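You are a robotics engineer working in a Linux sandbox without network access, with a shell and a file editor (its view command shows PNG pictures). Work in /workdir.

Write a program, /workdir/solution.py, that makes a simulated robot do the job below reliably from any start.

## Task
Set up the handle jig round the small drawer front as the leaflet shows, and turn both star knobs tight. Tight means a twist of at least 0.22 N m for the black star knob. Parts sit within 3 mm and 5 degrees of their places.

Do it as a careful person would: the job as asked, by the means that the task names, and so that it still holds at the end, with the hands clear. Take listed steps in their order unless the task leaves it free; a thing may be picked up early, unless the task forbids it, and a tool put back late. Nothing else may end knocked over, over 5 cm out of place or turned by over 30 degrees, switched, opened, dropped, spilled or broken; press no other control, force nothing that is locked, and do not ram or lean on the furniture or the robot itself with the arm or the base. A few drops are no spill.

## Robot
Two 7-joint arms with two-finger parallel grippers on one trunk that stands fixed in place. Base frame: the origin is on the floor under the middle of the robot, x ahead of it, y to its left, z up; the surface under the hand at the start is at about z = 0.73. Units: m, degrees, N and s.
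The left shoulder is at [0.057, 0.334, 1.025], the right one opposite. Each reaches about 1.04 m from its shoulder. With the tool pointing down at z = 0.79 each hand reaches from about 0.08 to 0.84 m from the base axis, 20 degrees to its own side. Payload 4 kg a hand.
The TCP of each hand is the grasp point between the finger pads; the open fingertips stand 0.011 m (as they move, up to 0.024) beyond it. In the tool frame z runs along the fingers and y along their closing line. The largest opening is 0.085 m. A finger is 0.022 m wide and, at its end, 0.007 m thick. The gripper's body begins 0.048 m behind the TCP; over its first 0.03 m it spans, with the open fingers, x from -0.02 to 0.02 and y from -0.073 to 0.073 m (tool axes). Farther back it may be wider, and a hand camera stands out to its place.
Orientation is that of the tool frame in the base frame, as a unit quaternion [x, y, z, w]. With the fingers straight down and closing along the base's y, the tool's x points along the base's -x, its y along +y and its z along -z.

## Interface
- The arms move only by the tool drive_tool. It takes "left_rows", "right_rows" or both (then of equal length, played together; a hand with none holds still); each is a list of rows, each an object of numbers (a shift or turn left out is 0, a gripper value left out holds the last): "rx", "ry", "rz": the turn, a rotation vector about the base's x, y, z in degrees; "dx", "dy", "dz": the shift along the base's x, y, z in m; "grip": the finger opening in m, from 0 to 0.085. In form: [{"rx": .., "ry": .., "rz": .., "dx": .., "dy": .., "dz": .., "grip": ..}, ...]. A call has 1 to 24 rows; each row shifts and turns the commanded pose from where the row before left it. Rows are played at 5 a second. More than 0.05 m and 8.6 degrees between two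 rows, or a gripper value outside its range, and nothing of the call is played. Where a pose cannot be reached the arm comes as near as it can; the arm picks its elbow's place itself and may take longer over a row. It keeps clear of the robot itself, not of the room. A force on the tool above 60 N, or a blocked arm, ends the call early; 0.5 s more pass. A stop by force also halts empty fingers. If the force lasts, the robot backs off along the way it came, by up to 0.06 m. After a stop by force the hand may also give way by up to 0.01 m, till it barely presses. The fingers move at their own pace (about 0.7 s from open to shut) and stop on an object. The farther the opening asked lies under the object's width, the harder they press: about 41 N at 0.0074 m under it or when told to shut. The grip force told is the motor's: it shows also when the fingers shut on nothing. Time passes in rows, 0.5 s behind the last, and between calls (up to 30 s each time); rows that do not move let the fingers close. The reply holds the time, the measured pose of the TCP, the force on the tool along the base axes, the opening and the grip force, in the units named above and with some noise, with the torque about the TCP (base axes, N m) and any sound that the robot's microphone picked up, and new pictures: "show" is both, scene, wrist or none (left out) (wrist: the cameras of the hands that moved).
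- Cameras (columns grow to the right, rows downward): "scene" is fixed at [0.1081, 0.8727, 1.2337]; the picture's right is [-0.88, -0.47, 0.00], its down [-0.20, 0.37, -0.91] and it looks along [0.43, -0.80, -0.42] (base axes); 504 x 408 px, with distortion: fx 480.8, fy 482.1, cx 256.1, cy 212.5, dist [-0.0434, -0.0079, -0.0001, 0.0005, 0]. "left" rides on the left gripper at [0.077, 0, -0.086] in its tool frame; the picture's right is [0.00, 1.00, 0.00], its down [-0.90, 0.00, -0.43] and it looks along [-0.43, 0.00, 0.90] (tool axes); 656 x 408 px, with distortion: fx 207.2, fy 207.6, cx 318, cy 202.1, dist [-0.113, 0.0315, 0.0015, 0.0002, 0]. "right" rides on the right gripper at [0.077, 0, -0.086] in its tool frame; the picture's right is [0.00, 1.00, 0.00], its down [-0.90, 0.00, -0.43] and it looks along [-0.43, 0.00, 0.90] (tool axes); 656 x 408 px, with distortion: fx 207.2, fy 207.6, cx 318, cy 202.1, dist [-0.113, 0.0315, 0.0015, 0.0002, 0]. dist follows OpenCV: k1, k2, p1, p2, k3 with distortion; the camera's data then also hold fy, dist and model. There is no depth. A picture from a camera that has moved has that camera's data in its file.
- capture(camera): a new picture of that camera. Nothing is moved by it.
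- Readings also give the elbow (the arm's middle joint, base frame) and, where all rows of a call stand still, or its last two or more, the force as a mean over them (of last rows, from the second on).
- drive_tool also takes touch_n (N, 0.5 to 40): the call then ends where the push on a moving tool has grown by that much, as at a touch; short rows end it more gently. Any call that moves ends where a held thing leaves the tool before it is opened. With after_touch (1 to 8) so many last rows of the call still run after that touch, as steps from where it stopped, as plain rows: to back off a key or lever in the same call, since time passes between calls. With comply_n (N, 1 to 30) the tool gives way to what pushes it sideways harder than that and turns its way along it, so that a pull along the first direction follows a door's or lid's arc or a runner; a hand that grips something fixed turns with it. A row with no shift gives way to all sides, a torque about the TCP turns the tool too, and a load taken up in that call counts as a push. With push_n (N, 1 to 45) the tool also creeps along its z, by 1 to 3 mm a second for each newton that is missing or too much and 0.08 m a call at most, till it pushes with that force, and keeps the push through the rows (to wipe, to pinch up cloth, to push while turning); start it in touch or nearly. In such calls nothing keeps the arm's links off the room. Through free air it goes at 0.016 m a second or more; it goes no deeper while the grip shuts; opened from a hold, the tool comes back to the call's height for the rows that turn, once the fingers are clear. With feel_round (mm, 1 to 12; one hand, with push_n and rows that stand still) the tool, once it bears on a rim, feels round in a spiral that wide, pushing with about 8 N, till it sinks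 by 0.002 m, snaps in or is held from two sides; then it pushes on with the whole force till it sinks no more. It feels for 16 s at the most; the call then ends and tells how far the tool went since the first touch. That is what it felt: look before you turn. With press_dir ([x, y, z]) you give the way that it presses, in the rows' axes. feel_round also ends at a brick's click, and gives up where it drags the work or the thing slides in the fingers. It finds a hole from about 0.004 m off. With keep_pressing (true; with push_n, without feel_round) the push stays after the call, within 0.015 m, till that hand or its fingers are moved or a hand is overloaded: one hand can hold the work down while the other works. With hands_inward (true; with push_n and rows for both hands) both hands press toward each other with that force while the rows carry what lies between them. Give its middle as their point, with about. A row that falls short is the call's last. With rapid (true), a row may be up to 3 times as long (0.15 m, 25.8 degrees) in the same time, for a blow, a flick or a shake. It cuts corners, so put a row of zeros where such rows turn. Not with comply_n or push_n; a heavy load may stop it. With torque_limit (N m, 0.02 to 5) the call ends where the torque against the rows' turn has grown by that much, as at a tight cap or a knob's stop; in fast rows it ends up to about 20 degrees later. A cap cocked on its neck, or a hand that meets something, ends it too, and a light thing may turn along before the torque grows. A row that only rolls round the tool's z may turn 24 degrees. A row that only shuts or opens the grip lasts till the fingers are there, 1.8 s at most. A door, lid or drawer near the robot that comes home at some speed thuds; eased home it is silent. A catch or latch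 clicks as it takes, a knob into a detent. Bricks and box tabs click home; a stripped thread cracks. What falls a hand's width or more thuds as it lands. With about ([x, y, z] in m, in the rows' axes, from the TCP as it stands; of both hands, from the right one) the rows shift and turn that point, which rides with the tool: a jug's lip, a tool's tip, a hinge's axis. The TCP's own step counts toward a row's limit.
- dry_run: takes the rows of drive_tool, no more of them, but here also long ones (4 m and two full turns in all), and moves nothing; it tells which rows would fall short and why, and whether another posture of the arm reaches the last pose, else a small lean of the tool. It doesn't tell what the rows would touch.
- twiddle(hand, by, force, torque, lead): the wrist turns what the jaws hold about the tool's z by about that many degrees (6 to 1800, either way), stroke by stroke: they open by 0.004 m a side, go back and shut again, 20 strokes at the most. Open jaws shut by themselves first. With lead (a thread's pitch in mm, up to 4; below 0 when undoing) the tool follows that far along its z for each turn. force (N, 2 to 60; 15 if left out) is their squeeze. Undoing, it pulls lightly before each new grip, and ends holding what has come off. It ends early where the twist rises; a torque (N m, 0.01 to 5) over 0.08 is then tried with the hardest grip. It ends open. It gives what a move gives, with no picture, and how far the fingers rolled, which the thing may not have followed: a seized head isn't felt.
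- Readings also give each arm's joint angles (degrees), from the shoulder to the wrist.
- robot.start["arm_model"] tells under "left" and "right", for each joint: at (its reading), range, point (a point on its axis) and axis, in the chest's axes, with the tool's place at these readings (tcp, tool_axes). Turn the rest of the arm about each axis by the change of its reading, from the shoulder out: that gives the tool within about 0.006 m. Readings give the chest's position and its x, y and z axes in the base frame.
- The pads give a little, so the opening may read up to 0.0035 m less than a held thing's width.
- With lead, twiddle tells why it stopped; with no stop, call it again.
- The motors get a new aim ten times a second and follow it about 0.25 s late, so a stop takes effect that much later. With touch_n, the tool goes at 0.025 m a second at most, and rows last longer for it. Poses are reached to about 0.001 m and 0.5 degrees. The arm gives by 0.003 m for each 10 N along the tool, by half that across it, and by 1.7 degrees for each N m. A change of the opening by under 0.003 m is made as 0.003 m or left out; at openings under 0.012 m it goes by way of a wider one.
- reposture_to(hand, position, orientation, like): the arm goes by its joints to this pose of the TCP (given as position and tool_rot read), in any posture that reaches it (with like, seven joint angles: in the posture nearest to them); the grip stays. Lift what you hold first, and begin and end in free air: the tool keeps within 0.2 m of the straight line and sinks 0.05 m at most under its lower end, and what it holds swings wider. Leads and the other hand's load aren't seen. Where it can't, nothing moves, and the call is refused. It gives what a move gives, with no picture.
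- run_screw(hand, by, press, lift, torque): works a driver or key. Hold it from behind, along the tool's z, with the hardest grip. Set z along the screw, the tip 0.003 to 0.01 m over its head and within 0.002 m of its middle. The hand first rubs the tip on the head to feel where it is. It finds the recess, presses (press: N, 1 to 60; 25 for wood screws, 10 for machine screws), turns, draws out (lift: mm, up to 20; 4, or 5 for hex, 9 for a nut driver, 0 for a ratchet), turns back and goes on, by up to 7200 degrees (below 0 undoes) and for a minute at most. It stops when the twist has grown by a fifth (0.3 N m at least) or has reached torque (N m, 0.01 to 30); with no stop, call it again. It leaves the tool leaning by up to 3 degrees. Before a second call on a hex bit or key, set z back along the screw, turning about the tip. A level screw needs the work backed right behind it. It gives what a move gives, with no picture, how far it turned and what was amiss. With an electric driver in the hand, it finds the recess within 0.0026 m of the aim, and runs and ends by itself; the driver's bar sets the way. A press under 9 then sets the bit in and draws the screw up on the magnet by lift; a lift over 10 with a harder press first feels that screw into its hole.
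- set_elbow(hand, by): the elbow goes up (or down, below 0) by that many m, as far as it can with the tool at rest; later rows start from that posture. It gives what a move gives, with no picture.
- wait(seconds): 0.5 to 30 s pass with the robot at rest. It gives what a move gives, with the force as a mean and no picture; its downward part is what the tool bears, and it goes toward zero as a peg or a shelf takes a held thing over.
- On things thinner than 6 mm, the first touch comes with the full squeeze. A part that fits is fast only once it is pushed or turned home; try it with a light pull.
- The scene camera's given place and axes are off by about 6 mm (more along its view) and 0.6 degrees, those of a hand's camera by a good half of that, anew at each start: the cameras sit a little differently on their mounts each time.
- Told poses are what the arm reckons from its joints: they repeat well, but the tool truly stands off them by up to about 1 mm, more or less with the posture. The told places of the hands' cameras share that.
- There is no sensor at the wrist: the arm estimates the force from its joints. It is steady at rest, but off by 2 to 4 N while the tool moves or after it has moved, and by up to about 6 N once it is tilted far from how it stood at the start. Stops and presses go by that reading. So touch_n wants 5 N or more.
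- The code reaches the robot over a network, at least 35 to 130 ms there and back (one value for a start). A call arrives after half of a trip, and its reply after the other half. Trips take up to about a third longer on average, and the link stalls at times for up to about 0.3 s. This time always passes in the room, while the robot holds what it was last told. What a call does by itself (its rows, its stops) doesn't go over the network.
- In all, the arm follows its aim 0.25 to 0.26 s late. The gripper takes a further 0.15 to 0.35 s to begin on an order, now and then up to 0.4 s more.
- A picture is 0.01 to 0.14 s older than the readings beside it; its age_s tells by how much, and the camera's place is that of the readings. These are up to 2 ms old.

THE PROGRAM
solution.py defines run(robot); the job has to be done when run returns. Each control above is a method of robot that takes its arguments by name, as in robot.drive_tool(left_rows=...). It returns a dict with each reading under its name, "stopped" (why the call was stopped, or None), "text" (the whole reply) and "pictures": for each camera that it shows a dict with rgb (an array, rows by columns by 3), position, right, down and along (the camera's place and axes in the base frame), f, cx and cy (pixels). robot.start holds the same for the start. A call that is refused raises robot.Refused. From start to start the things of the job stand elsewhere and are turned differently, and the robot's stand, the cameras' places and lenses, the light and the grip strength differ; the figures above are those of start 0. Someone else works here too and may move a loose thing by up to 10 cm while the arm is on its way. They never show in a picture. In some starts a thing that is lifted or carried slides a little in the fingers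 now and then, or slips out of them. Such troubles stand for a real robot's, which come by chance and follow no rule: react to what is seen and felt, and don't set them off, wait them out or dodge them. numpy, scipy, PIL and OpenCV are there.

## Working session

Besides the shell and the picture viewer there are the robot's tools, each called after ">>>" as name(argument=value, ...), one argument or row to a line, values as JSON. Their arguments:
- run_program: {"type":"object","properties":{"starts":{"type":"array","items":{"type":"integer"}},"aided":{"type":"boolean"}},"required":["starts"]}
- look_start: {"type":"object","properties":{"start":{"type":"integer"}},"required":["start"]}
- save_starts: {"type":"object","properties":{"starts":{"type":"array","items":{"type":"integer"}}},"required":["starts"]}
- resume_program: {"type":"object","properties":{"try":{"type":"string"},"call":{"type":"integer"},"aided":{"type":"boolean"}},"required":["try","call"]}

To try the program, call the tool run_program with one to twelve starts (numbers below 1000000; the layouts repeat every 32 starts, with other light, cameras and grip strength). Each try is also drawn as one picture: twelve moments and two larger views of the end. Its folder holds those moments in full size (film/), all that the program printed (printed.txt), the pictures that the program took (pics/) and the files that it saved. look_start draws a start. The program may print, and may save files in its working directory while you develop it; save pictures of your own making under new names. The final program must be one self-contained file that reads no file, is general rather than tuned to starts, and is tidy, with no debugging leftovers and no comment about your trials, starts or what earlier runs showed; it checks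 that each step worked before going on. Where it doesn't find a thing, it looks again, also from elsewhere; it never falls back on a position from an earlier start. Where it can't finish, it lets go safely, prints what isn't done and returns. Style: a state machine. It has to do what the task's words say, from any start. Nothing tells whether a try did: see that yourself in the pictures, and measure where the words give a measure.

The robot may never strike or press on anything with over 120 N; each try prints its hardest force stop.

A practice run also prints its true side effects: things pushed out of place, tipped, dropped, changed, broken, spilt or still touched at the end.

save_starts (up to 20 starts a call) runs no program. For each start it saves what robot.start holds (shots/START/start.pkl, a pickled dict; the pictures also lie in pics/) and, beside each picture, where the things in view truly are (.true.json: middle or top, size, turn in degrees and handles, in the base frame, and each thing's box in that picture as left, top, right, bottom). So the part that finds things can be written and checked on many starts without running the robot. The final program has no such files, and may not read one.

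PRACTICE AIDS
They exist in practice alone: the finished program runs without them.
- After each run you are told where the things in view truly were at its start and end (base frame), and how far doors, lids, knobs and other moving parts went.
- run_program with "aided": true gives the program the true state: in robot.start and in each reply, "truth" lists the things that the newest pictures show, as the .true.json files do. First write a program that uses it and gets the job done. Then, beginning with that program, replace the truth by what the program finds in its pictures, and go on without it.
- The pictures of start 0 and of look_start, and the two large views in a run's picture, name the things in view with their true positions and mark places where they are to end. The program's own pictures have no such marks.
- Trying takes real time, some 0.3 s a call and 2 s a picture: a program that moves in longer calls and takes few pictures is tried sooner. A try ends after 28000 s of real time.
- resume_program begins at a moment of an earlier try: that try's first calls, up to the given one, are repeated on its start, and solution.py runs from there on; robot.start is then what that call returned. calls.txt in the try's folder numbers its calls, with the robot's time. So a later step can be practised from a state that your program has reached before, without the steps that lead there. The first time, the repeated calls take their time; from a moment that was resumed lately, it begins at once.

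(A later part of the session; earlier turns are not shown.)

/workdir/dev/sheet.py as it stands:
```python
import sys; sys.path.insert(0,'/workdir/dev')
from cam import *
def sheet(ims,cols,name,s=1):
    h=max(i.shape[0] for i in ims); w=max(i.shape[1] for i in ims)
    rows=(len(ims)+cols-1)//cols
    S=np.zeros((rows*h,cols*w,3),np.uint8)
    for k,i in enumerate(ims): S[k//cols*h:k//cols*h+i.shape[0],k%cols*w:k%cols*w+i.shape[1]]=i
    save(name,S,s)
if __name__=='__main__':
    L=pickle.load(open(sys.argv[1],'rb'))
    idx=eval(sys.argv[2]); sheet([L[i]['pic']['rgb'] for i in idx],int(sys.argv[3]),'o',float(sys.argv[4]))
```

```bash
cd /workdir && cat src/40_find.py src/45_bench.py
```

```text
# ---------------------------------------------------------------------------------------------- finding things

TABLE_Z, TALL = 0.730, 1.5
CELL = 0.002
MAP_ORIGIN, MAP_SHAPE = np.array([0.16, -0.68]), (440, 680)
ROBOT_SIDE = 56


def lay_out(views, pictures, z):
    """Lays one grey picture of each view on the map at a height: their mean (0..1), with near, steep views counting most."""
    total, weights = np.zeros((2, *MAP_SHAPE), np.float32)
    for view, picture in zip(views, pictures):
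        eye = view.camera[:3, 3]
        low, high = (np.clip((eye[:2] + way * (eye[2] - z) - MAP_ORIGIN) // (4 * CELL), 0, np.array(MAP_SHAPE) // 4).astype(int)
                     for way in (-1.5, 1.5))
        x, y = np.meshgrid(*[MAP_ORIGIN[n] + CELL * (4 * np.arange(low[n], high[n]) + 1.5) for n in (0, 1)], indexing='ij')
        points = np.dstack([x, y, np.full_like(x, z)])
        distance = np.linalg.norm(points - eye, axis=-1)
        pixels, weight = (cv2.resize(coarse.astype(np.float32), None, fx=4, fy=4) for coarse in
                          (view.project(points), ramp((eye[2] - z) / distance, 0.55, 1) / distance ** 2))
        window = slice(4 * low[0], 4 * high[0]), slice(4 * low[1], 4 * high[1])
        weights[window] += weight * sample(view.clear, pixels)
        total[window] += weight * sample(np.minimum(picture, view.clear), pixels)
    return total / (weights + 300)


def footprint(kind, T, origin=MAP_ORIGIN, shape=MAP_SHAPE):
    covered = np.zeros(shape, np.uint8)
    for prism in kind.prisms:
        fill_hull(covered, ((apply(T, prism.corners)[:, :2] - origin) / CELL)[:, ::-1])
    return covered


def grown(mask, cells):
    return cv2.dilate(mask, cv2.getStructuringElement(cv2.MORPH_ELLIPSE, (2 * cells + 1,) * 2))


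def resting(kind, place, heading, rest, support):
    T = pose(rotation=euler(heading, rest))
    return shifted(T, np.r_[place[:2], support - kind.bottom(T)])


def settled(kind, T):
    """A pose made level, and put down on the table, where it is near enough to that to be so."""
    for rest in (*kind.rests, *(180 - rest for rest in kind.rests if kind.flips)):
        upward = euler(0, rest)[2] * (np.sign(T[2, 0]) * -1 if rest % 180 and kind.fold in (2, 4) else 1)
        if rest % 180 and kind.fold in (0, 5):
            upward = np.r_[unit(T[2, :2]) * np.sin(np.radians(rest)), np.cos(np.radians(rest))]
        if angle_between(T[:3, :3] @ upward, UP) < 5:
            T = pose(T[:3, 3], spin(np.cross(T[:3, :3] @ upward, UP)) @ T[:3, :3])
            gap = TABLE_Z - kind.bottom(T)
            return shifted(T, gap * UP) if abs(gap) < 0.0025 else T
    return T


def sightings(kind, rest, support, views, taken):
    """Where the map of a thing's colour best shows its shape, if it rests in that way at that height: rough poses."""
    level = support + 1.6 * resting(kind, (0, 0), 0, rest, 0)[2, 3]
    plan = lay_out(views, [view.material[kind.material] for view in views], level) * (taken == 0)
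    half = int(kind.radius / CELL) + 5
    span = 180 if rest else 360 / max(kind.fold, 2) if kind.fold else 1
    best, best_heading = np.zeros((2, *MAP_SHAPE), np.float32)
    for heading in np.linspace(0, span, int(np.ceil(span / np.clip(np.degrees(0.006 / kind.radius), 3, 20))), endpoint=False):
        inner = footprint(kind, pose(rotation=euler(heading, rest)), -half * CELL, (2 * half + 1,) * 2).astype(np.float32)
        ring = grown(inner, 4) - grown(inner, 1)
        answer = cv2.filter2D(plan, -1, inner / inner.sum() - 0.8 * ring / ring.sum(), borderType=cv2.BORDER_CONSTANT)
        best_heading[answer > best] = heading
        best = np.maximum(best, answer)
    while best.max() > 0.12:
        cell = np.unravel_index(best.argmax(), MAP_SHAPE)
        T = resting(kind, MAP_ORIGIN + CELL * np.array(cell), best_heading[cell], rest, support)
        best[grown(footprint(kind, T), 3) > 0] = 0
        yield T


def best_views(views, point, count):
    near = sorted((view for view in views if view.sees(point)[0]), key=lambda view: np.linalg.norm(view.camera[:3, 3] - point))
    return near[:count]


def likeness(kind, T, views, others):
    return 0.7 * edge_match(kind, T, views, others) + 0.3 * area_match(kind, T, views, others)


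def identify(kind, rough, views, others):
    """Fits a thing near a rough pose, trying it either way up or either way round. Returns the best as a body."""
    views, best = best_views(views, rough[:3, 3], 6), Body(kind, rough)
    guesses = [rough]
    if rough[2, 2] < 0.7:
        guesses = [pose(rough[:3, 3], euler(turn) @ rough[:3, :3]) for turn in ((0, 180) if kind.long else range(0, 360, 30))]
    elif 180 in kind.rests or kind.fold == 1:
        guesses.append(rough @ pose(rotation=euler(180) if kind.fold == 1 else euler(0, 180)))
    for guess in guesses if views else ():
        T = fit(kind, guess, views, [8, 8, 1.5, 1, 1, 15], others)
        score = likeness(kind, T, views, others)
        if 180 in kind.rests and not kind.long:
            score -= 0.2 * ramp(abs(T[2, 3] - guess[2, 3]), 0.0015, 0.008)
        if score > best.score:
            best = Body(kind, settled(kind, T), score)
    return best


def overlap(body, other):
    """Whether the core of one body lies inside another."""
    core = np.outer([-0.3, 0, 0.3], [0, body.kind.size[1], 0]) + 0.1 * body.kind.size[2] * UP
    core = apply(inverse(other.T) @ body.T, core)
    return any(np.all(core @ prism.planes.T < prism.offsets, axis=1).any() for prism in other.kind.prisms)


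def search(kind, count, views, known, clearing):
    """Finds up to so many things of a kind, on the table or on other things, besides those that are known."""
    taken = np.zeros(MAP_SHAPE, np.uint8)
    for body in known:
        if body.kind.material == kind.material or (body.kind is RACK and kind.long):
            taken |= grown(footprint(body.kind, body.T), 1)

    def stands_free(T):
        inner = footprint(kind, T)
        return clearing[grown(inner, 7) > grown(inner, 3)].mean() > 0.45

    candidates, found = [], []
    supports = {WASHER: (34, 0, 24, 42, 55), BAR: (6, 24, 42, 55)}.get(kind, (0, 24, 12, 42, 55) if kind.depth else (0,))
    for support, rest in product(supports, [rest for rest in kind.rests if rest != 180]):
        if sum(body.score > 0.58 for body in found) == count:
            break
        spots = filter(stands_free, islice(sightings(kind, rest, TABLE_Z + support * MM, views, taken), 30))
        candidates += [identify(kind, rough, views, known) for rough in islice(spots, count + 2)]
        found = []
        for body in sorted(candidates, key=lambda body: -body.score):
            if body.score > 0.45 and len(found) < count and not any(overlap(body, other) for other in known + found):
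                found.append(body)
    return found


def find_base(views):
    """The base, as well as it can be told before the cameras are calibrated; None if it is not seen."""
    spots = islice(sightings(BASE, 0, TABLE_Z, views, np.zeros(MAP_SHAPE)), 1)
    guesses = [T @ pose(rotation=euler(turn)) for T in spots for turn in (0, 180)]
    near = best_views(views, guesses[0][:3, 3], 8) if guesses else []
    scores = [np.mean([likeness(BASE, fit(BASE, T, [view], [8, 8, 3, 1, 1, 3], reaches=(10, 6, 4, 2)), [view], ()) for view in near])
              for T in guesses if near]
    return Body(BASE, guesses[int(np.argmax(scores))], max(scores)) if scores and max(scores) > 0.5 else None


def fit_held(kind, T, view):
    """The pose of a part between the fingers, which is T unless it has slid or swung there; and how well it shows."""
    across, along = kind.across, 1 - kind.across - UP
    firm = np.r_[3 * along + (2 if kind is KNOB else 0.7) * across + 0.7 * UP, 0.3, 0.3, 8 if kind is KNOB else 1]
    best = fit(kind, T, [view], firm, axes=T[:3, :3])
    score = likeness(kind, best, [view], ())
    return best, score


def explained(view, bodies):
    """255 where a picture shows the table, deep shadow or one of these bodies."""
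    known = np.zeros(view.rgb.shape[:2], np.uint8)
    for body in bodies:
        for prism in body.kind.prisms:
            corners = apply(inverse(view.camera) @ body.T, prism.corners)
            if corners[:, 2].min() > 0.01:
                fill_hull(known, view.pixels(corners), 255)
    return np.maximum(np.maximum(grown(known, 3), view.material['table']), view.material['shadow'])


def open_table(views, bodies):
    """Where nothing but these bodies stands on the table."""
    return lay_out(views, [explained(view, bodies) for view in views], TABLE_Z + 0.004) > 0.35


def ground_map(views, bodies):
    """How high the things other than these bodies may stand on the table: the lowest level seen to be empty."""
    empty = [explained(view, bodies) for view in views]
    height = np.full(MAP_SHAPE, TALL, np.float32)
    for z in TABLE_Z + np.array([100, 80, 66, 54, 44, 36, 28, 20, 12]) * MM:
        height[lay_out(views, empty, z) > 0.22] = z
    height[open_table(views, bodies)] = TABLE_Z
    height = cv2.morphologyEx(height, cv2.MORPH_OPEN, np.ones((3, 3)))
    height[:ROBOT_SIDE] = TABLE_Z
    return height


# ---------------------------------------------------------------------------------------------- what is known of the bench

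class Bench:
    """The base with what sits in it, the fixtures, the loose parts and the height of everything else."""

    def __init__(self, base):
        self.base, self.slots = base, leaflet()
        self.fixtures, self.loose = [], []
        self.ground = np.full(MAP_SHAPE, TABLE_Z, np.float32)

    def jig(self):
        studs = [Body(STUD, self.base.T @ pose([0, y * MM, 0.0335])) for y in STUDS]
        return [self.base] + studs + [Body(slot.kind, self.base.T @ slot.seen) for slot in self.slots if slot.seen is not None]

    def bodies(self, without=None):
        return [body for body in self.jig() + self.fixtures + self.loose if body is not without]

    def open_slots(self):
        """The empty places of the leaflet's next step."""
        empty = [slot for slot in self.slots if slot.seen is None]
        return [slot for slot in empty if slot.step == empty[0].step]

    def survey(self, views):
        """Finds the fixtures and every part that is not yet in the jig."""
        self.loose = []
        clearing = open_table(views, self.bodies())
        self.fixtures = self.fixtures or search(RACK, 1, views, self.bodies(), clearing)
        for kind in (BAR, FRONT, FENCE, STAND, KNOB, SPACER, DOG, WASHER, SILVER_BUSH, BLACK_BUSH):
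            if kind is not STAND:
                missing = sum(slot.kind is kind and slot.seen is None for slot in self.slots)
                self.loose += search(kind, missing, views, self.bodies(), clearing)
                continue
            if not any(body.kind is STAND for body in self.fixtures):
                raised = [body for body in self.loose if body.kind is FENCE and 0.002 < FENCE.bottom(body.T) - TABLE_Z < 0.007]
                self.fixtures += ([Body(STAND, shifted(body.T, -0.011 * UP)) for body in raised]
                                  or search(STAND, 1, views, self.bodies(), clearing))
            clearing = open_table(views, self.bodies())
        self.ground = ground_map(views, self.bodies())

    def refit(self, body, views, also=()):
        """Fits a body's place and heading anew."""
        slack = [3, 3, 0.2, 0.05, 0.05, 1 if body.kind.long else 8]
        body.T = fit(body.kind, body.T, views, slack, self.bodies(without=body) + list(also))

    def refresh(self, view, part):
        """Measures a part and its neighbours in a close picture. False if one of them is no longer there."""
        eye = view.camera[:3, 3]
        for body in [self.base] + self.fixtures + self.loose:
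            others = self.bodies(without=body)
            if body not in self.loose:
                if np.linalg.norm(body.position - part.position) < body.kind.radius + 0.04:
                    self.refit(body, [view])
            elif body is part or (np.linalg.norm(body.position - part.position) < body.kind.radius + 0.12
                                  and view.sees(apply(body.T, body.kind.corners)).mean() > 0.7
                                  and not hidden(eye, body.position[None], others)[0]):
                self.refit(body, [view])
                body.score = likeness(body.kind, body.T, [view], others)
                if body.score < (0.33 if body is part else 0.15):
                    return False
        return True

    def locate(self, slot, view, held):
        """Where a slot is, as measured in one picture."""
        self.refit(self.base, [view], [held])
        place = self.base.T @ slot.local
        if slot.step == 7:
            bar = next(body for body in self.jig() if body.kind is BAR)
            others = [body for body in self.jig() if body.kind is not BAR] + [held]
            bar = fit(BAR, bar.T, [view], [0.7, 0.7, 0.2, 0.05, 0.05, 0.2], others, reaches=(3, 2, 2))
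            place[:2, 3] = apply(bar, slot.local[:3, 3] * [1, 1, 0])[:2]
        return place

    def measure(self, slot, views):
        """The pose of the part that should sit in a slot, and how well it shows."""
        kind, others = slot.kind, self.bodies()
        guesses = [self.base.T @ slot.local @ pose(rotation=euler(turn)) for turn in (range(0, 72, 12) if kind is KNOB else [0])]
        poses = [fit(kind, T, views, [2, 2, 1.5, 1, 1, 5], others, reaches=(5, 3, 2, 2)) for T in guesses]
        return max(((T, likeness(kind, T, views, others)) for T in poses), key=lambda pair: pair[1])

    def take(self, body):
        """Forgets a part that has been picked up; whatever it stood on stays."""
        self.loose.remove(body)
        covered = footprint(body.kind, body.T) > 0
        if body.kind.bottom(body.T) > TABLE_Z + 0.007:
            self.ground[covered] = np.maximum(self.ground[covered], body.kind.bottom(body.T))

    def relief(self, without=None):
        height = cv2.resize(self.ground, None, fx=2, fy=2, interpolation=cv2.INTER_NEAREST)
        shapes = [apply(body.T, prism.corners) for body in self.bodies(without) for prism in body.kind.prisms]
        drawn = np.zeros_like(height)
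        for corners in sorted(shapes, key=lambda corners: corners[:, 2].max()):
            fill_hull(drawn, ((corners[:, :2] - MAP_ORIGIN) / MM + 0.5)[:, ::-1], corners[:, 2].max())
        return Relief(np.maximum(height, drawn))


class Relief:
    """The height of everything on the table, mm by mm, and the same spread sideways by 3, 6 and 12 mm."""

    def __init__(self, height):
        self.maps = [height]
        for cells in (3, 3, 6):
            self.maps.append(grown(self.maps[-1], cells))

    def intrusion(self, poses, points):
        """How deep points that ride with each pose sink into each of the maps at most: [pose, map]."""
        world = np.einsum('nij,pj->npi', poses[:, :3, :3], points, optimize=True) + poses[:, None, :3, 3]
        x, y = (np.clip((world[..., n] - MAP_ORIGIN[n]) / MM + 1, 0, self.maps[0].shape[n] - 1).astype(int) for n in (0, 1))
        return np.stack([(height[x, y] - world[..., 2]).max(axis=1) for height in self.maps], axis=1)

    def free_spots(self, radius, count):
        """The roomiest places on the table that both hands reach well."""
        room = cv2.distanceTransform((self.maps[0] < TABLE_Z + 0.002).astype(np.uint8), cv2.DIST_L2, 5) * MM
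        x, y = (MAP_ORIGIN[n] + MM * index for n, index in enumerate(np.indices(room.shape, sparse=True)))
        merit = np.minimum(room, radius + 0.07) - 0.1 * np.hypot(x - 0.42, y)
        merit[(room < radius + 0.015) | (x < 0.31 + radius) | (x > 0.55) | (np.abs(y) > 0.25)] = -1
        spots = []
        while len(spots) < count and merit.max() > -1:
            spots.append(MAP_ORIGIN + MM * np.array(np.unravel_index(merit.argmax(), merit.shape)))
            merit[np.hypot(x - spots[-1][0], y - spots[-1][1]) < 0.05] = -1
        return spots
```

```bash
cd /workdir && cat src/50_hand.py src/60_plan.py
```

```text
# ---------------------------------------------------------------------------------------------- arms

UPPER_ARM, FOREARM, WRIST_TO_TCP = 0.421, 0.314, 0.3095
OPEN = 0.085


class Hand:
    """One arm: its readings and the moves that it makes."""

    def __init__(self, robot, name):
        self.robot, self.name = robot, name
        self.side = 1 if name == 'left' else -1
        self.shoulder = np.array([0.06, 0.33 * self.side, 1.025])
        self.home = tool_pose([0.38, 0.36 * self.side, 1.02], 90 * self.side)
        self.mount, self.calibrated, self.table_colour = np.eye(4), False, None
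        self.reply = robot.start

    def reading(self, name):
        return np.array(self.reply[f'{self.name}_{name}'], float)

    @property
    def tool(self):
        return pose(self.reading('position'), Rotation.from_quat(self.reading('tool_rot')).as_matrix())

    @property
    def gap(self):
        return float(self.reading('finger_gap'))

    def posture(self, T):
        """Shoulder-to-wrist distance, wrist bend and wrist roll (0..360) with the elbow up, for tool poses."""
        along = T[..., :3, 2]
        span = T[..., :3, 3] - WRIST_TO_TCP * along - self.shoulder
        length = np.linalg.norm(span, axis=-1)
        line = unit(span)
        upward = unit(UP - line * line[..., 2:])
        cosine = np.clip((length ** 2 + FOREARM ** 2 - UPPER_ARM ** 2) / (2 * length * FOREARM), -1, 1)[..., None]
        forearm = line * cosine - upward * np.sqrt(1 - cosine ** 2)
        hinge = unit(np.cross(forearm, along))
        roll = np.degrees(np.arctan2(-np.sum(hinge * T[..., :3, 0], -1), np.sum(hinge * T[..., :3, 1], -1)))
        return length, angle_between(forearm, along), (self.side * roll) % 360

    def ease(self, T):
        """Above zero where the arm reaches a tool pose; one or more where it does so in comfort."""
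        length, bend, roll = self.posture(T)
        return np.min([(0.729 - length) / 0.03, (length - 0.27) / 0.03, (bend - 16) / 15, (112 - bend) / 10,
                       (roll - 18) / 20, (342 - roll) / 20], axis=0)

    def line(self, start, end, step):
        """Tool poses from one pose to another, turning the way round that keeps the wrist off its stop."""
        first, last = tool_angles(start), tool_angles(end)
        short = (last[0] - first[0] + 180) % 360 - 180
        ways = []
        for turn in (short, short - 360 * np.sign(short)):
            change = np.r_[turn, (last - first)[1:]]
            count = int(max(1, np.ceil(np.linalg.norm(end[:3, 3] - start[:3, 3]) / step),
                            np.ceil(np.abs(change).sum() / 8.0)))
            share = np.arange(count + 1)[:, None] / count
            way = np.tile(np.eye(4), (count + 1, 1, 1))
            way[:, :3, 3] = start[:3, 3] + share * (end[:3, 3] - start[:3, 3])
            way[:, :3, :3] = Rotation.from_euler('ZYX', first + share * change, degrees=True).as_matrix() @ FINGERS_DOWN
            if np.abs(np.diff(self.posture(way)[2])).max() < 180:
                return list(way[1:])
            ways.append(way)
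        return list(ways[0][1:])

    def lines(self, stops, step):
        return [T for start, end in zip(stops, stops[1:]) if not np.allclose(start, end, atol=1e-5)
                for T in self.line(start, end, step)]

    def call(self, control, **arguments):
        self.reply = getattr(self.robot, control)(hand=self.name, **arguments)

    def drive(self, way, grip=None, show=False, **options):
        """Plays tool poses as rows, starting from where the tool is. False if the move was stopped."""
        last = self.tool
        way = list(way) or [last]
        for first in range(0, len(way), 24):
            rows = []
            for T in way[first:first + 24]:
                turn = Rotation.from_matrix(T[:3, :3] @ last[:3, :3].T).as_rotvec(degrees=True)
                row = dict(zip(('dx', 'dy', 'dz', 'rx', 'ry', 'rz'), np.r_[T[:3, 3] - last[:3, 3], turn].tolist()))
                rows.append(row if grip is None else dict(row, grip=float(grip)))
                last = T
            if show and first + 24 >= len(way):
                options['show'] = 'wrist'
            self.reply = self.robot.drive_tool(**{f'{self.name}_rows': rows}, **options)
            if self.reply['stopped']:
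                return False
        return True

    def move(self, *stops, step=0.04, **options):
        return self.drive(self.lines([self.tool, *stops], step), **options)

    def settle(self, T):
        """Goes to a pose and makes up for what the arm falls short by."""
        for _ in range(3):
            miss = inverse(T) @ self.tool
            if np.linalg.norm(miss[:3, 3]) < 0.0003 and Rotation.from_matrix(miss[:3, :3]).magnitude() < np.radians(0.15):
                break
            if not self.move(T, step=0.01):
                return False
        return True

    def set_fingers(self, gap):
        self.drive([self.tool] * 2, grip=gap)

    def look(self):
        self.drive([], show=True)
        return View(self.reply['pictures'][self.name], self, self.tool, self.gap)

    def reposture(self, T):
        """Goes to a pose by the joints, with the elbow up and the wrist unflipped."""
        self.call('reposture_to', position=T[:3, 3].tolist(), orientation=Rotation.from_matrix(T[:3, :3]).as_quat().tolist(),
                  like=[0, 25, 0, 95, 0, 60, 90])


# ---------------------------------------------------------------------------------------------- planning grasps and ways

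LOOK_HEIGHT = 0.045


@cache
def hand_points(*gaps):
    """Points over the hand's skin, in the tool frame, with the fingers at each of these openings."""
    points = []
    for gap in gaps:
        sections = finger_sections(gap)
        for half, inner, outer, z in np.vstack([np.linspace(*pair, 3, endpoint=False) for pair in zip(sections, sections[1:])]):
            across = (inner, (inner + outer) / 2, outer) if z > sections[1, 3] else (outer - 0.007, outer)
            points += product(np.linspace(-half, half, 5), across + tuple(-y for y in across), [z])
    points += [(*rim, z) for z in (-0.07, -0.1, -0.14) for rim in circle(0.043, corners=20)]
    points += [(*rim, z) for z in (-0.17, -0.24, -0.32) for rim in circle(0.052, corners=16)]
    points += [(*rim, z) for z in (-0.072, -0.095, -0.12) for rim in circle(0.024, 0.085, corners=10)]
    points += product((0.05, 0.085), (-0.045, 0, 0.045), (-0.14, -0.18))
    return np.array(points)


def part_points(kind):
    return kind.edges[kind.edge_owner < len(kind.prisms), :3]


def pad_middle(kind):
    """The point of a thing that the pads should cover, in its own frame."""
    return (kind.size[2] - kind.depth) / 2 * UP


@cache
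def grasps(kind):
    """The ways to hold a kind of thing: tool poses in its frame, and what each costs."""
    poses, costs = [], []
    offsets = (0, -15, 15, -30, 30) if kind.long else (0, -3.5, 3.5, -7, 7)
    backs = [back for back in (0, 1.5, 3, 4.5) if back == 0 or back * MM < kind.depth / 2 - 0.001]
    for sign, lean, offset, back in product((-1, 1), np.arange(-180, 180, 7.5), offsets, backs):
        if abs(lean) <= (22.5 if kind is WASHER else 45 if kind.long else 180):
            closing = sign * kind.across
            along = spin(np.radians(lean) * closing) @ -UP
            sideways = np.cross(closing, along)
            reach = kind.depth / 2 - back * MM - tip_reach(kind.width)
            poses.append(pose(pad_middle(kind) + reach * along + offset * MM * sideways, np.c_[sideways, closing, along]))
            costs.append(0.25 * back + abs(offset) * (0.03 if kind.long else 0.1))
    return np.array(poses), np.array(costs)


def lean_of(poses):
    return angle_between(poses[..., :3, 2], -UP)


class Plan:
    """One carry: the hand, the part, the tool's pose in the part's frame and in the room, the opening and the goal."""

    def __init__(self, hand, body, grasp, pick, opening, goal, slot, drop, cost):
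        self.hand, self.body, self.grasp, self.pick, self.opening = hand, body, grasp, pick, opening
        self.goal, self.slot, self.drop, self.cost = goal, slot, drop, cost
        self.misses = 0


def strain(hand, poses):
    """What it costs a hand to work at these poses and a little above them; inf where it cannot."""
    raised = poses.copy()
    raised[:, 2, 3] += 0.06
    ease, lean = np.minimum(hand.ease(poses), hand.ease(raised)), lean_of(poses)
    sideways = np.abs(poses[:, 2, 1])
    return np.where((ease > 0.05) & (lean < 66) & (sideways < 0.5), 1.5 * ramp(ease, 0.8, 0) ** 2 + (lean / 30) ** 2, np.inf)


def crowding(intrusion):
    """What it costs to come so near to other things; inf where the hand would touch them."""
    return np.array([0, 0.25, 0.9, 3.0, np.inf])[np.sum(intrusion > -0.0008, axis=1)]


def pick_choices(hand, body, relief):
    """The tool poses from which a hand can take a part: their grasps, poses, openings and costs."""
    kind = body.kind
    twins, (family, costs) = kind.twins(body.T), grasps(kind)
    twins = twins[(np.abs(twins[:, 2, :3] @ kind.across) < 0.45) & ((twins[:, 2, 2] > -0.5) | (not kind.flips))]
    if kind.fold == 0 and abs(body.T[2, 2]) < 0.97:
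        twins = twins[np.abs(twins[:, 2, 1]) < 0.05]
    picks = (twins[:, None] @ family).reshape(-1, 4, 4)
    held, costs = np.tile(family, (len(twins), 1, 1)), np.tile(costs, len(twins))
    if kind.long:
        # A long part swings into line between the pads, so the hand may roll a little to reach it.
        pivot = pose(tip_reach(kind.width) * UP)
        rolls = np.array([0, -4, 4, -8, 8])
        picks = np.vstack([picks @ pivot @ pose(rotation=euler(roll=roll)) @ inverse(pivot) for roll in rolls])
        held, costs = np.tile(held, (5, 1, 1)), np.concatenate([costs + 0.4 * abs(roll) for roll in rolls])
    costs = costs + strain(hand, picks) + 0.002 * np.abs(hand.posture(picks)[2] - hand.posture(hand.tool)[2])
    order = np.argsort(costs)[:min(np.isfinite(costs).sum(), 4000)]
    held, picks, costs = held[order], picks[order], costs[order]
    openings = kind.width + np.array([0.016, 0.010, 0.006])
    extra = np.array([crowding(relief.intrusion(picks, hand_points(kind.width, opening))) + penalty
                      for opening, penalty in zip(openings, (0, 0.3, 1.0))]).reshape(3, -1)
    return held, picks, openings[extra.argmin(axis=0)], costs + extra.min(axis=0)


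def plan_carry(hand, body, goals, relief, limit=np.inf):
    """The cheapest way for a hand to carry a part to one of the goals, which are (pose, slot); None if there is none."""
    kind, best = body.kind, None
    held, picks, openings, costs = pick_choices(hand, body, relief)
    _, firsts = np.unique(np.round(held[np.argsort(costs)] * 2000).reshape(-1, 16), axis=0, return_index=True)
    chosen = np.argsort(costs)[firsts]
    chosen = chosen[costs[chosen] < limit]
    targets = np.array([T for T, _ in goals])
    pick, goal = (index.ravel() for index in np.meshgrid(chosen, np.arange(len(goals))))
    places = targets[goal] @ held[pick]
    totals = costs[pick] + strain(hand, places) + 0.002 * np.abs(hand.posture(places)[2] - hand.posture(picks[pick])[2])
    totals += 0.5 * np.linalg.norm(places[:, :2, 3] - picks[pick, :2, 3], axis=1)
    order = np.argsort(totals)
    points = hand_points(kind.width, kind.width + 0.007)
    for first in range(0, len(order), 200):
        batch = order[first:first + 200]
        if not totals[batch[0]] < limit:
            break
        intrusion = relief.intrusion(places[batch], points)
        drops = np.maximum(intrusion[:, 0] + 0.001, 0)
        allowed = kind.drop if goals[0][1] else 0.003
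        final = totals[batch] + 0.3 * crowding(intrusion - drops[:, None]) + 150 * drops
        final[drops > allowed] = np.inf
        if final.min() < limit:
            n, limit = batch[final.argmin()], final.min()
            best = Plan(hand, body, held[pick[n]], picks[pick[n]], openings[pick[n]], targets[goal[n]], goals[goal[n]][1],
                        drops[final.argmin()], limit)
    return best


def slot_goals(bench, kind):
    return [(T, slot) for slot in bench.open_slots() if slot.kind is kind
            for T in kind.twins(bench.base.T @ slot.local) if T[2, 2] > 0]


def table_goals(body, relief, turning):
    """Free places on the table for a part: lying as it does now, or else a quarter turn nearer to the right way up."""
    kind = body.kind
    rest = min(kind.rests, key=lambda rest: abs(rest - angle_between(body.T[:3, 2], UP)))
    rest = 0 if body.upright else rest if not turning else kind.rests[-1] if rest == 180 else 0
    return [(resting(kind, spot, heading, rest, TABLE_Z), None)
            for spot in relief.free_spots(kind.radius, 5) for heading in range(0, 360, 20)]


def plan_route(hand, end, relief, points):
    """Tool poses that lead to a pose: up, across as low as is safe, and down. None if no way is clear."""
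    start = hand.tool
    hub = np.array([0.44, 0.2 * hand.side])
    for detour, height in product((False, True), np.r_[0, np.arange(0.78, 1.0, 0.01)]):
        first, last = (shifted(T, max(height - T[2, 3], 0) * UP) for T in (start, end))
        stops = [first, last]
        if detour:
            stops[1:1] = [pose(np.r_[hub, max(first[2, 3], last[2, 3])], T[:3, :3]) for T in (start, end)]
        way = np.array([first] + hand.lines(stops, 0.012))
        ease = hand.ease(way)
        if ease.min() > min(0.02, ease[0] - 0.01) and relief.intrusion(way, points)[:, 2].max() < -0.006:
            return [*stops, end]
    return None
```

```bash
cd /workdir && cat src/70_job.py; cat dev/plansim.py; cat dev/ds.py
```

```text
# ---------------------------------------------------------------------------------------------- the job

TOUCH = 7.0
TWIST = 0.35
MOST_SETBACKS = 30


def survey_poses(hand, round_number):
    """Places from which a hand looks over its half of the table, a little different each time."""
    across, along, turn = [(0, 0, 0), (-0.04, 0.06, 25), (0.01, -0.06, -20)][round_number % 3]
    places = [(0.38, 0.36, 1.02, 90), (0.50, 0.12, 1.10, 110), (0.58, 0.33, 1.10, 180),
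              (0.40, 0.40, 0.92, 90), (0.40, 0.25, 0.92, 90), (0.40, 0.10, 0.92, 90), (0.66, 0.10, 0.92, 90),
              (0.67, 0.25, 0.92, 90), (0.68, 0.40, 0.92, 90), (0.68, 0.34, 0.92, 180), (0.50, 0.25, 0.92, 180),
              (0.33, 0.25, 0.92, 180)]
    poses = [tool_pose([x + across, min(y + along, 0.40) * hand.side, z], (yaw + turn) * hand.side) for x, y, z, yaw in places]
    return [T for T in poses if hand.ease(T) > 0.1]


def circling_poses(hand, base):
    """Places from which a hand looks at the base from all round."""
    poses = []
    for yaw, pitch in ((290, 0), (240, 25), (200, 0), (150, 10), (100, 0), (80, 25), (80, -22), (40, 0)):
        T = tool_pose([0, 0, 0], yaw * hand.side, pitch)
        target = apply(base.T, [-0.02, 0.05 * hand.side, 0.012])
        place = target - T[:3, :3] @ [0.044, 0, 0.132]
        place[2] = max(place[2], 0.87)
        homeward = unit((hand.shoulder - target) * [1, 1, 0])
        poses += islice((pose(place + back * homeward, T[:3, :3]) for back in np.arange(0, 0.12, 0.01)
                         if hand.ease(pose(place + back * homeward, T[:3, :3])) > 0.3), 1)
    return poses


class Job:
    """The state machine: each state does one thing, checks it, and returns the next state."""

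    def __init__(self, robot):
        self.hands = [Hand(robot, 'left'), Hand(robot, 'right')]
        self.bench = self.plan = self.held = None
        self.surveys = self.setbacks = 0
        self.tight = []

    def run(self):
        state = self.wake
        while state:
            state = state()

    def setback(self, reason, state):
        """Notes that something did not work, and goes on with that state unless too much has gone wrong."""
        print(reason)
        self.setbacks += 1
        return state if self.setbacks <= MOST_SETBACKS else self.finish

    # ------------------------------------------------------------------ getting about

    def travel(self, hand, end, grip=None):
        """Takes a hand, with what it holds, to a pose by a clear way. False if it did not get there."""
        points = hand_points(round(hand.gap, 3), round(grip or hand.gap, 3))
        if self.held is not None:
            points = np.vstack([points, apply(self.held, part_points(self.plan.body.kind))])
        stops = plan_route(hand, end, self.bench.relief(), points)
        return stops is not None and hand.move(*stops, step=0.04 if self.held is None else 0.03, grip=grip)

    def park(self, hand):
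        if np.linalg.norm(hand.tool[:3, 3] - hand.home[:3, 3]) > 0.03:
            if not (self.bench and self.travel(hand, hand.home, OPEN)):
                hand.move(shifted(hand.tool, max(0.93 - hand.tool[2, 3], 0) * UP))
                hand.move(hand.home, grip=OPEN)
            if abs(hand.reading('joint angles')[2]) > 25:
                hand.reposture(hand.home)

    def make_room_for(self, hand):
        for other in self.hands:
            if other is not hand:
                self.park(other)

    def look_from(self, hand, poses):
        self.make_room_for(hand)
        self.park(hand)
        views = [hand.look() for T in poses if hand.move(T)]
        hand.move(hand.home)
        return views

    # ------------------------------------------------------------------ looking over the table

    def wake(self):
        for hand in self.hands:
            hand.reposture(hand.home)
        return self.survey

    def survey(self):
        views = [view for hand in self.hands for view in self.look_from(hand, survey_poses(hand, self.surveys))]
        self.surveys += 1
        if self.bench is None:
            for hand in self.hands:
                hand.table_colour = np.nanmedian([table_colour(view.rgb) for view in views if view.hand is hand], axis=0)
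            base = find_base(views)
            if base is None:
                return self.setback('The base is not to be seen.', self.survey if self.surveys < 3 else self.finish)
            self.bench = Bench(base)
        for hand in self.hands:
            views += self.look_from(hand, circling_poses(hand, self.bench.base))
            if not hand.calibrated:
                self.bench.base.T = calibrate(hand, self.bench.base.T, [view for view in views if view.hand is hand])
        self.bench.refit(self.bench.base, best_views(views, self.bench.base.position, 12))
        self.bench.survey(views)
        return self.choose

    # ------------------------------------------------------------------ fetching a part

    def best_plan(self, parts, hands):
        """The easiest carry: into the jig if one will do, else on to the table to be turned or to be taken better."""
        for purpose in ('fit', 'turn', 'shift'):
            best = None
            for body in parts:
                if purpose == 'fit':
                    goals = slot_goals(self.bench, body.kind) if body.upright else []
                else:
                    goals = table_goals(body, self.bench.relief(), purpose == 'turn')
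                relief = self.bench.relief(without=body)
                for hand in hands if goals else ():
                    best = plan_carry(hand, body, goals, relief, best.cost if best else np.inf) or best
            if best:
                return best
        return None

    def choose(self):
        slots = self.bench.open_slots()
        if not slots:
            return self.tighten
        parts = [body for body in self.bench.loose if any(slot.kind is body.kind for slot in slots)]
        if not parts:
            self.setbacks += 4
            return self.setback(f'No {slots[0].kind.name} is to be seen.', self.survey)
        in_the_way = [body for body in self.bench.loose if body not in parts
                      and any(np.linalg.norm(body.position - part.position) < body.kind.radius + 0.05 for part in parts)]
        self.plan = self.best_plan(parts, self.hands) or self.best_plan(in_the_way, self.hands)
        if self.plan is None:
            self.setbacks += 4
            return self.setback(f'No hand can take the {parts[0].kind.name}.', self.survey)
        return self.approach

    def approach(self):
        """Goes above the part, looks at it and its neighbours, and plans anew from what is seen there."""
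        hand, body = self.plan.hand, self.plan.body
        self.make_room_for(hand)
        for _ in range(3):
            above = shifted(self.plan.pick, LOOK_HEIGHT * UP)
            if not self.travel(hand, above, self.plan.opening):
                return self.setback(f'The way to the {body.kind.name} is not clear.', self.survey)
            if not self.bench.refresh(hand.look(), body):
                return self.setback(f'Things round the {body.kind.name} are not where they were.', self.survey)
            self.plan = self.best_plan([body], [hand])
            if self.plan is None:
                return self.setback(f'The {body.kind.name} cannot be taken as planned.', self.choose)
            if np.linalg.norm(self.plan.pick[:2, 3] - above[:2, 3]) < 0.02 and turn_between(self.plan.pick, above) < 35:
                break
        return self.grasp

    def grasp(self):
        plan, hand, kind = self.plan, self.plan.hand, self.plan.body.kind
        above = shifted(plan.pick, LOOK_HEIGHT * UP)
        hand.move(above, grip=plan.opening)
        hand.settle(shifted(plan.pick, (kind.depth + 0.012) * UP))
        hand.move(plan.pick, step=0.004, touch_n=TOUCH)
        if hand.tool[2, 3] - plan.pick[2, 3] > 0.0025:
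            hand.move(above)
            return self.setback(f'The fingers met something above the {kind.name}.', self.survey)
        hand.set_fingers(0)
        if not -0.005 < hand.gap - kind.width < 0.003:
            hand.set_fingers(plan.opening)
            hand.move(above)
            return self.setback(f'The fingers did not close on the {kind.name}.', self.survey)
        self.bench.take(plan.body)
        self.held = inverse(plan.grasp)
        self.held[2, 3] -= (hand.tool[2, 3] - plan.pick[2, 3]) * hand.tool[2, 2]
        if not hand.move(shifted(hand.tool, 0.03 * UP), step=0.01) or not self.see_held(hand.look()):
            return self.recover
        return self.carry

    def holding(self):
        return self.plan.hand.gap > self.plan.body.kind.width - 0.009

    def see_held(self, view):
        """Measures how the part sits in the fingers. False if it is not seen there."""
        kind = self.plan.body.kind
        T, score = fit_held(kind, view.tool @ self.held, view)
        if score < 0.3 or not self.holding():
            return False
        self.held = inverse(view.tool) @ T
        return True

    def recover(self):
        """After a slip, or with a part that sits badly in the fingers: frees the hand and looks over the table."""
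        hand, kind = self.plan.hand, self.plan.body.kind
        hand.call('wait', seconds=1.5)
        if self.holding():
            self.set_down_anyhow()
        self.held = None
        hand.move(shifted(hand.tool, 0.05 * UP))
        return self.setback(f'The {kind.name} was not held as it should be.', self.survey)

    def set_down_anyhow(self):
        hand, kind = self.plan.hand, self.plan.body.kind
        for spot in self.bench.relief().free_spots(kind.radius, 1):
            part = hand.tool @ self.held
            self.travel(hand, shifted(hand.tool, np.r_[spot - part[:2, 3], TABLE_Z + 0.04 - kind.bottom(part)]))
        hand.move(shifted(hand.tool, (TABLE_Z - hand.tool[2, 3]) * UP), step=0.003, touch_n=TOUCH)
        hand.set_fingers(min(kind.width + 0.016, OPEN))

    # ------------------------------------------------------------------ putting it in its place

    def seat(self):
        """The tool's pose that puts the held part at its goal."""
        return self.plan.goal @ inverse(self.held)

    def carry(self):
        travel = self.plan.slot.travel if self.plan.slot else 0
        if not self.travel(self.plan.hand, shifted(self.seat(), (travel + 0.01) * UP)):
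            return self.recover
        return self.align if self.plan.slot else self.set_down

    def set_down(self):
        """Stands the part on the table, to be taken again in another way."""
        hand, kind = self.plan.hand, self.plan.body.kind
        if not self.see_held(hand.look()):
            return self.recover
        hand.settle(shifted(self.seat(), 0.007 * UP))
        hand.move(shifted(self.seat(), -0.004 * UP), step=0.0015, touch_n=TOUCH)
        if not self.holding():
            return self.recover
        views = self.let_go()
        body = identify(kind, self.plan.goal, views, self.bench.bodies())
        if body.score < 0.4:
            return self.setback(f'The {kind.name} did not stay where it was set down.', self.survey)
        self.bench.loose.append(body)
        self.setbacks += 0.5
        return self.choose if self.setbacks <= MOST_SETBACKS else self.finish

    def let_go(self):
        """Opens the fingers, lifts the hand, and returns two pictures of the place."""
        hand = self.plan.hand
        hand.set_fingers(self.plan.body.kind.width + 0.007)
        self.held = None
        hand.move(shifted(hand.tool, LOOK_HEIGHT * UP), step=0.015)
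        views = [hand.look()]
        aside = hand.tool[:3, 1] * [1, 1, 0]
        ways = [shifted(hand.tool, way * aside + 0.025 * UP) for way in (-0.05, 0.05)]
        if self.travel(hand, max(ways, key=hand.ease), OPEN):
            views.append(hand.look())
        return views

    def align(self):
        """Measures the part and its place in one picture, and brings the one above the other."""
        hand, slot = self.plan.hand, self.plan.slot
        for _ in range(3):
            view = hand.look()
            if not self.see_held(view):
                return self.recover
            place = self.bench.locate(slot, view, Body(slot.kind, view.tool @ self.held))
            self.plan.goal = min(slot.kind.twins(place), key=lambda T: turn_between(T, self.plan.goal))
            hover = shifted(self.seat(), (slot.travel + 0.008) * UP)
            if np.linalg.norm(hover[:2, 3] - view.tool[:2, 3]) < 0.003 and turn_between(hover, view.tool) < 2:
                break
            hand.move(hover)
        return self.insert

    def insert(self):
        hand, slot, seat = self.plan.hand, self.plan.slot, self.seat()

        def left_to_go():
            return hand.tool[2, 3] - seat[2, 3]

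        for height in (0.008, 0.003):
            hand.settle(shifted(seat, (slot.travel + height) * UP))
        hand.move(shifted(seat, -0.004 * UP), step=0.002, touch_n=TOUCH)
        slack = self.plan.drop + 0.004
        if left_to_go() > slack and self.holding():
            hand.drive([hand.tool] * 2, push_n=12, feel_round=5, press_dir=[0, 0, -1])
        if not self.holding():
            return self.recover
        if left_to_go() < slack and (slot.kind is not KNOB or self.thread_holds()):
            return self.release
        hand.move(pose(np.r_[hand.tool[:2, 3], seat[2, 3] + slot.travel + 0.01], hand.tool[:3, :3]), step=0.01)
        self.plan.misses += 1
        return self.setback(f'The {slot.kind.name} did not go in.', self.align if self.plan.misses < 3 else self.recover)

    def thread_holds(self):
        """Tries with a light pull whether a knob has taken its stud's thread."""
        hand = self.plan.hand
        start = hand.tool
        hand.move(shifted(start, 0.009 * UP), step=0.001, touch_n=16)
        caught = hand.tool[2, 3] - start[2, 3] < 0.003
        if caught:
            hand.move(shifted(hand.tool, -0.002 * UP))
        return caught

    def release(self):
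        slot = self.plan.slot
        views = self.let_go()
        self.bench.refit(self.bench.base, views)
        T, score = self.bench.measure(slot, views)
        if score < 0.3 or not slot.fits(inverse(self.bench.base.T) @ T):
            return self.setback(f'The {slot.kind.name} is not seen to sit in its place.', self.survey)
        slot.seen = inverse(self.bench.base.T) @ T
        return self.choose

    # ------------------------------------------------------------------ the knobs, and the end

    def tighten(self):
        slack = [slot for slot in self.bench.slots if slot.kind is KNOB and slot not in self.tight]
        if not slack:
            return self.finish
        slot = slack[0]
        knob = self.bench.base.T @ slot.seen
        grip = knob[:3, 3] + (KNOB.size[2] / 2 - KNOB.depth + tip_reach(KNOB.width)) * UP
        hand = max(self.hands, key=lambda hand: hand.ease(tool_pose(grip, 180)))
        self.make_room_for(hand)
        if not self.travel(hand, tool_pose(grip + LOOK_HEIGHT * UP, 180), KNOB.width + 0.016):
            return self.setback('The way to a knob is not clear.', self.tighten)
        self.bench.refit(self.bench.base, [hand.look()])
        grip[:2] = apply(self.bench.base.T, slot.local[:3, 3])[:2]
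        hand.settle(tool_pose(grip + 0.02 * UP, 180))
        hand.move(tool_pose(grip, 180), step=0.004, touch_n=TOUCH)
        for _ in range(6):
            hand.call('twiddle', by=900, force=15, torque=TWIST, lead=1.25)
            if 'rose to the torque' in hand.reply['text']:
                self.tight.append(slot)
                break
        hand.set_fingers(KNOB.width + 0.016)
        hand.move(shifted(hand.tool, LOOK_HEIGHT * UP), step=0.015)
        return self.tighten if slot in self.tight else self.setback('A knob did not come tight.', self.tighten)

    def finish(self):
        if self.held is not None and self.holding():
            self.set_down_anyhow()
        self.held = None
        for hand in self.hands:
            self.park(hand)
        slots = self.bench.slots if self.bench else leaflet()
        undone = [f'the {slot.kind.name} of step {slot.step} is not in place' for slot in slots if slot.seen is None]
        undone += ['a star knob is not tight' for slot in slots if slot.kind is KNOB and slot not in self.tight]
        print('Not done: ' + '; '.join(undone) + '.' if undone else 'The jig is set up and both knobs are tight.')


def run(robot):
    Job(robot).run()
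exec(open('/workdir/dev/ds.py').read())
def settool(h,T,gap=.085): h.reply={h.name+'_position':T[:3,3],h.name+'_tool_rot':Rotation.from_matrix(T[:3,:3]).as_quat(),h.name+'_finger_gap':gap}
for s in eval(sys.argv[1]):
    J=Job(Stub); J.bench=b=loadbench(s); out=[]; t0=time.time()
    for h in J.hands: settool(h,h.home)
    while b.open_slots() and len(out)<24:
        st=J.choose()
        if st!=J.approach: out.append('FAIL'); break
        p=J.plan; h=p.hand; k=p.body.kind
        for o in J.hands:
            if o is not h: settool(o,o.home)
        r=plan_route(h,shifted(p.pick,LOOK_HEIGHT*UP),b.relief(),hand_points(p.opening))
        b.take(p.body); settool(h,shifted(p.pick,.03*UP)); held=inverse(p.grasp); seat=p.goal@p.grasp
        r2=plan_route(h,shifted(seat,((p.slot.travel if p.slot else 0)+.01)*UP),b.relief(),np.vstack([hand_points(k.width),apply(held,part_points(k))]))
        settool(h,shifted(seat,.07*UP))
        f=lambda r:'NONE' if r is None else ('h' if len(r)>3 else '')
        out.append(f"{k.name.split()[-1][:4]}{'' if p.slot else '~'}:{h.name[0]}{lean_of(p.pick):.0f}{'' if p.slot else '/%.0f'%lean_of(seat)} {p.cost:.1f}{' d%.0f'%(p.drop*1e3) if p.drop>0 else ''}{f(r)}{f(r2).upper()}")
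        if p.slot: p.slot.seen=p.slot.local
        else: b.loose.append(Body(k,p.goal))
    print(s,round(time.time()-t0),' | '.join(out))
import sys,glob,pickle,os,time
sys.path.insert(0,'/workdir/dev')
for f in sorted(glob.glob('/workdir/src/[0-9]*.py')): exec(compile(open(f).read(),f,'exec'))
from cam import save
from sheet import sheet
np.set_printoptions(precision=4,suppress=True,linewidth=200)
class Stub:
    start={'left_position':[0,0,0],'left_tool_rot':[0,1,0,0],'right_position':[0,0,0],'right_tool_rot':[0,1,0,0],'left_finger_gap':.085,'right_finger_gap':.085}
def mkview(l,H):
    p=dict(l['pic']); p['rgb']=cv2.imdecode(p['rgb'],1)
    v=View(p,H[l['hand']],l['tool'],l['gap']); v.tag=l['tag']; v.truth=l['truth']; return v
def load(s):
    f=sorted(glob.glob(f'/workdir/runs/*_start{s}/data.pkl'))[-1]
    D=pickle.load(open(f,'rb')); H={n:Hand(Stub,n) for n in ('left','right')}
    V=[mkview(l,H) for l in D['log']]
    for h in H.values(): h.table_colour=np.nanmedian([table_colour(v.rgb) for v in V if v.hand is h and v.tag in('high','low')],0)
    return V,H,D['truth'],D['base']
STARTS=sorted({int(f.split('start')[1].split('/')[0]) for f in glob.glob('/workdir/runs/*/data.pkl')})
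def crop(v,P,r=40,s=4):
    u=v.project(np.array(P,float)); M=np.array([[s,0,-s*(u[0]-r)],[0,s,-s*(u[1]-r)]],float)
    return cv2.warpAffine(v.rgb,M,(2*r*s,2*r*s),flags=cv2.INTER_CUBIC)

def overlay(v,bodies,s=1,others=(),found=True):
    im=cv2.resize(v.rgb,None,fx=s,fy=s,interpolation=cv2.INTER_CUBIC)
    for k,T in bodies:
        t=Trace(k,T,v,2,others)
        for u,o,w,m in zip(v.project(t.points),t.outline,t.weight,t.miss):
            cv2.circle(im,tuple(np.round((u+.5)*s-.5).astype(int)),1,((0,255,0) if o else (0,255,255)) if w>.25 and abs(m)<1 else (255,0,255),-1)
    return im
def ocrop(v,bodies,r=40,s=4,others=()):
    im=overlay(v,bodies,s,others); u=v.project(bodies[0][1][:3,3]); M=np.array([[1,0,-s*(u[0]-r)],[0,1,-s*(u[1]-r)]],float).round()
    return cv2.warpAffine(im,M,(int(2*r*s),int(2*r*s)))
PAL=dict(table=(0,90,0),brass=(255,255,0),silver=(255,255,255),black=(0,0,255),brown=(140,60,0),wood=(0,200,200),red=(255,0,0))
def matim(v):
    S=np.stack([v.material[k] for k in PAL],-1); return (np.array(list(PAL.values()))[S.argmax(-1)]*(S.max(-1)/255.*(.3+.7*(v.clear>0)))[...,None]).astype(np.uint8)
KINDS={'brass dog':DOG,'silver drill bush':SILVER_BUSH,'black drill bush':BLACK_BUSH,'small drawer front':FRONT,'dowelled fence':FENCE,'red guide bar':BAR,'spacer block':SPACER,'thick washer':WASHER,'black star knob':KNOB}
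def loadc(s):
    V,H,T,B=load(s); M=pickle.load(open('/workdir/dev/mounts.pkl','rb'))
    for h in H.values(): h.mount,h.base=M[s,h.name]; h.calibrated=True
    return V,H,T,B
ALL={k.name:k for k in (BASE,RACK,STAND,BAR,FRONT,FENCE,KNOB,SPACER,DOG,WASHER,SILVER_BUSH,BLACK_BUSH)}
def loadbench(s):
    g,bs=pickle.load(open(f'/workdir/dev/bench{s}.pkl','rb')); bs=[Body(ALL[n],settled(ALL[n],T)) for n,T in bs]
    b=Bench(bs[0]); b.ground=g; b.fixtures=[x for x in bs[1:] if x.kind in(RACK,STAND)]; b.loose=[x for x in bs[1:] if x.kind not in(RACK,STAND)]; return b
```

```bash
cd /workdir && time python dev/plansim.py '[2,20]'
```

```text
2 40 dog:r0 0.1 | dog:r0 0.3 | dog:l8 0.4 | dog:l0 0.6 | fenc:r0 0.3 | fron:r0 1.4 d7 | bloc:l0 0.3 | bloc:r0 0.3 | bar:l7 0.6 | bush:l8 0.4hH | bush:l0 1.7 | bush~:l0/0 2.3 | bush~:r0/0 0.4 | bush~:l0/0 0.4 | bush~:l0/0 0.4 | bush~:l0/0 0.4 | bush~:l0/0 0.4 | bush~:l0/0 0.4 | bush~:l0/0 0.4 | bush~:l0/0 0.4 | bush~:l0/0 0.4 | bush~:l0/0 0.4 | bush~:l0/0 0.4 | bush~:l0/0 0.4
20 11 dog:r0 0.2 | dog:l0 0.4 | dog:l30 3.2hH | dog~:l23/60 6.9h | dog:l8 0.3 | fenc:r0 0.5 | fron:r0 1.4 d7 | bloc:r15 1.4 | bloc:r30 3.2hH | bar:l0 0.2 | bush:l0 0.4 | bush:l0 0.4 | bush~:l30/60 7.1NONE | bush:r0 0.1 | wash:l0 0.5 d2 | wash:l7 1.0 d3 | knob:r0 0.1 | knob:r0 0.3
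real	0m51.581s
user	1m25.276s
sys	0m4.653s
```

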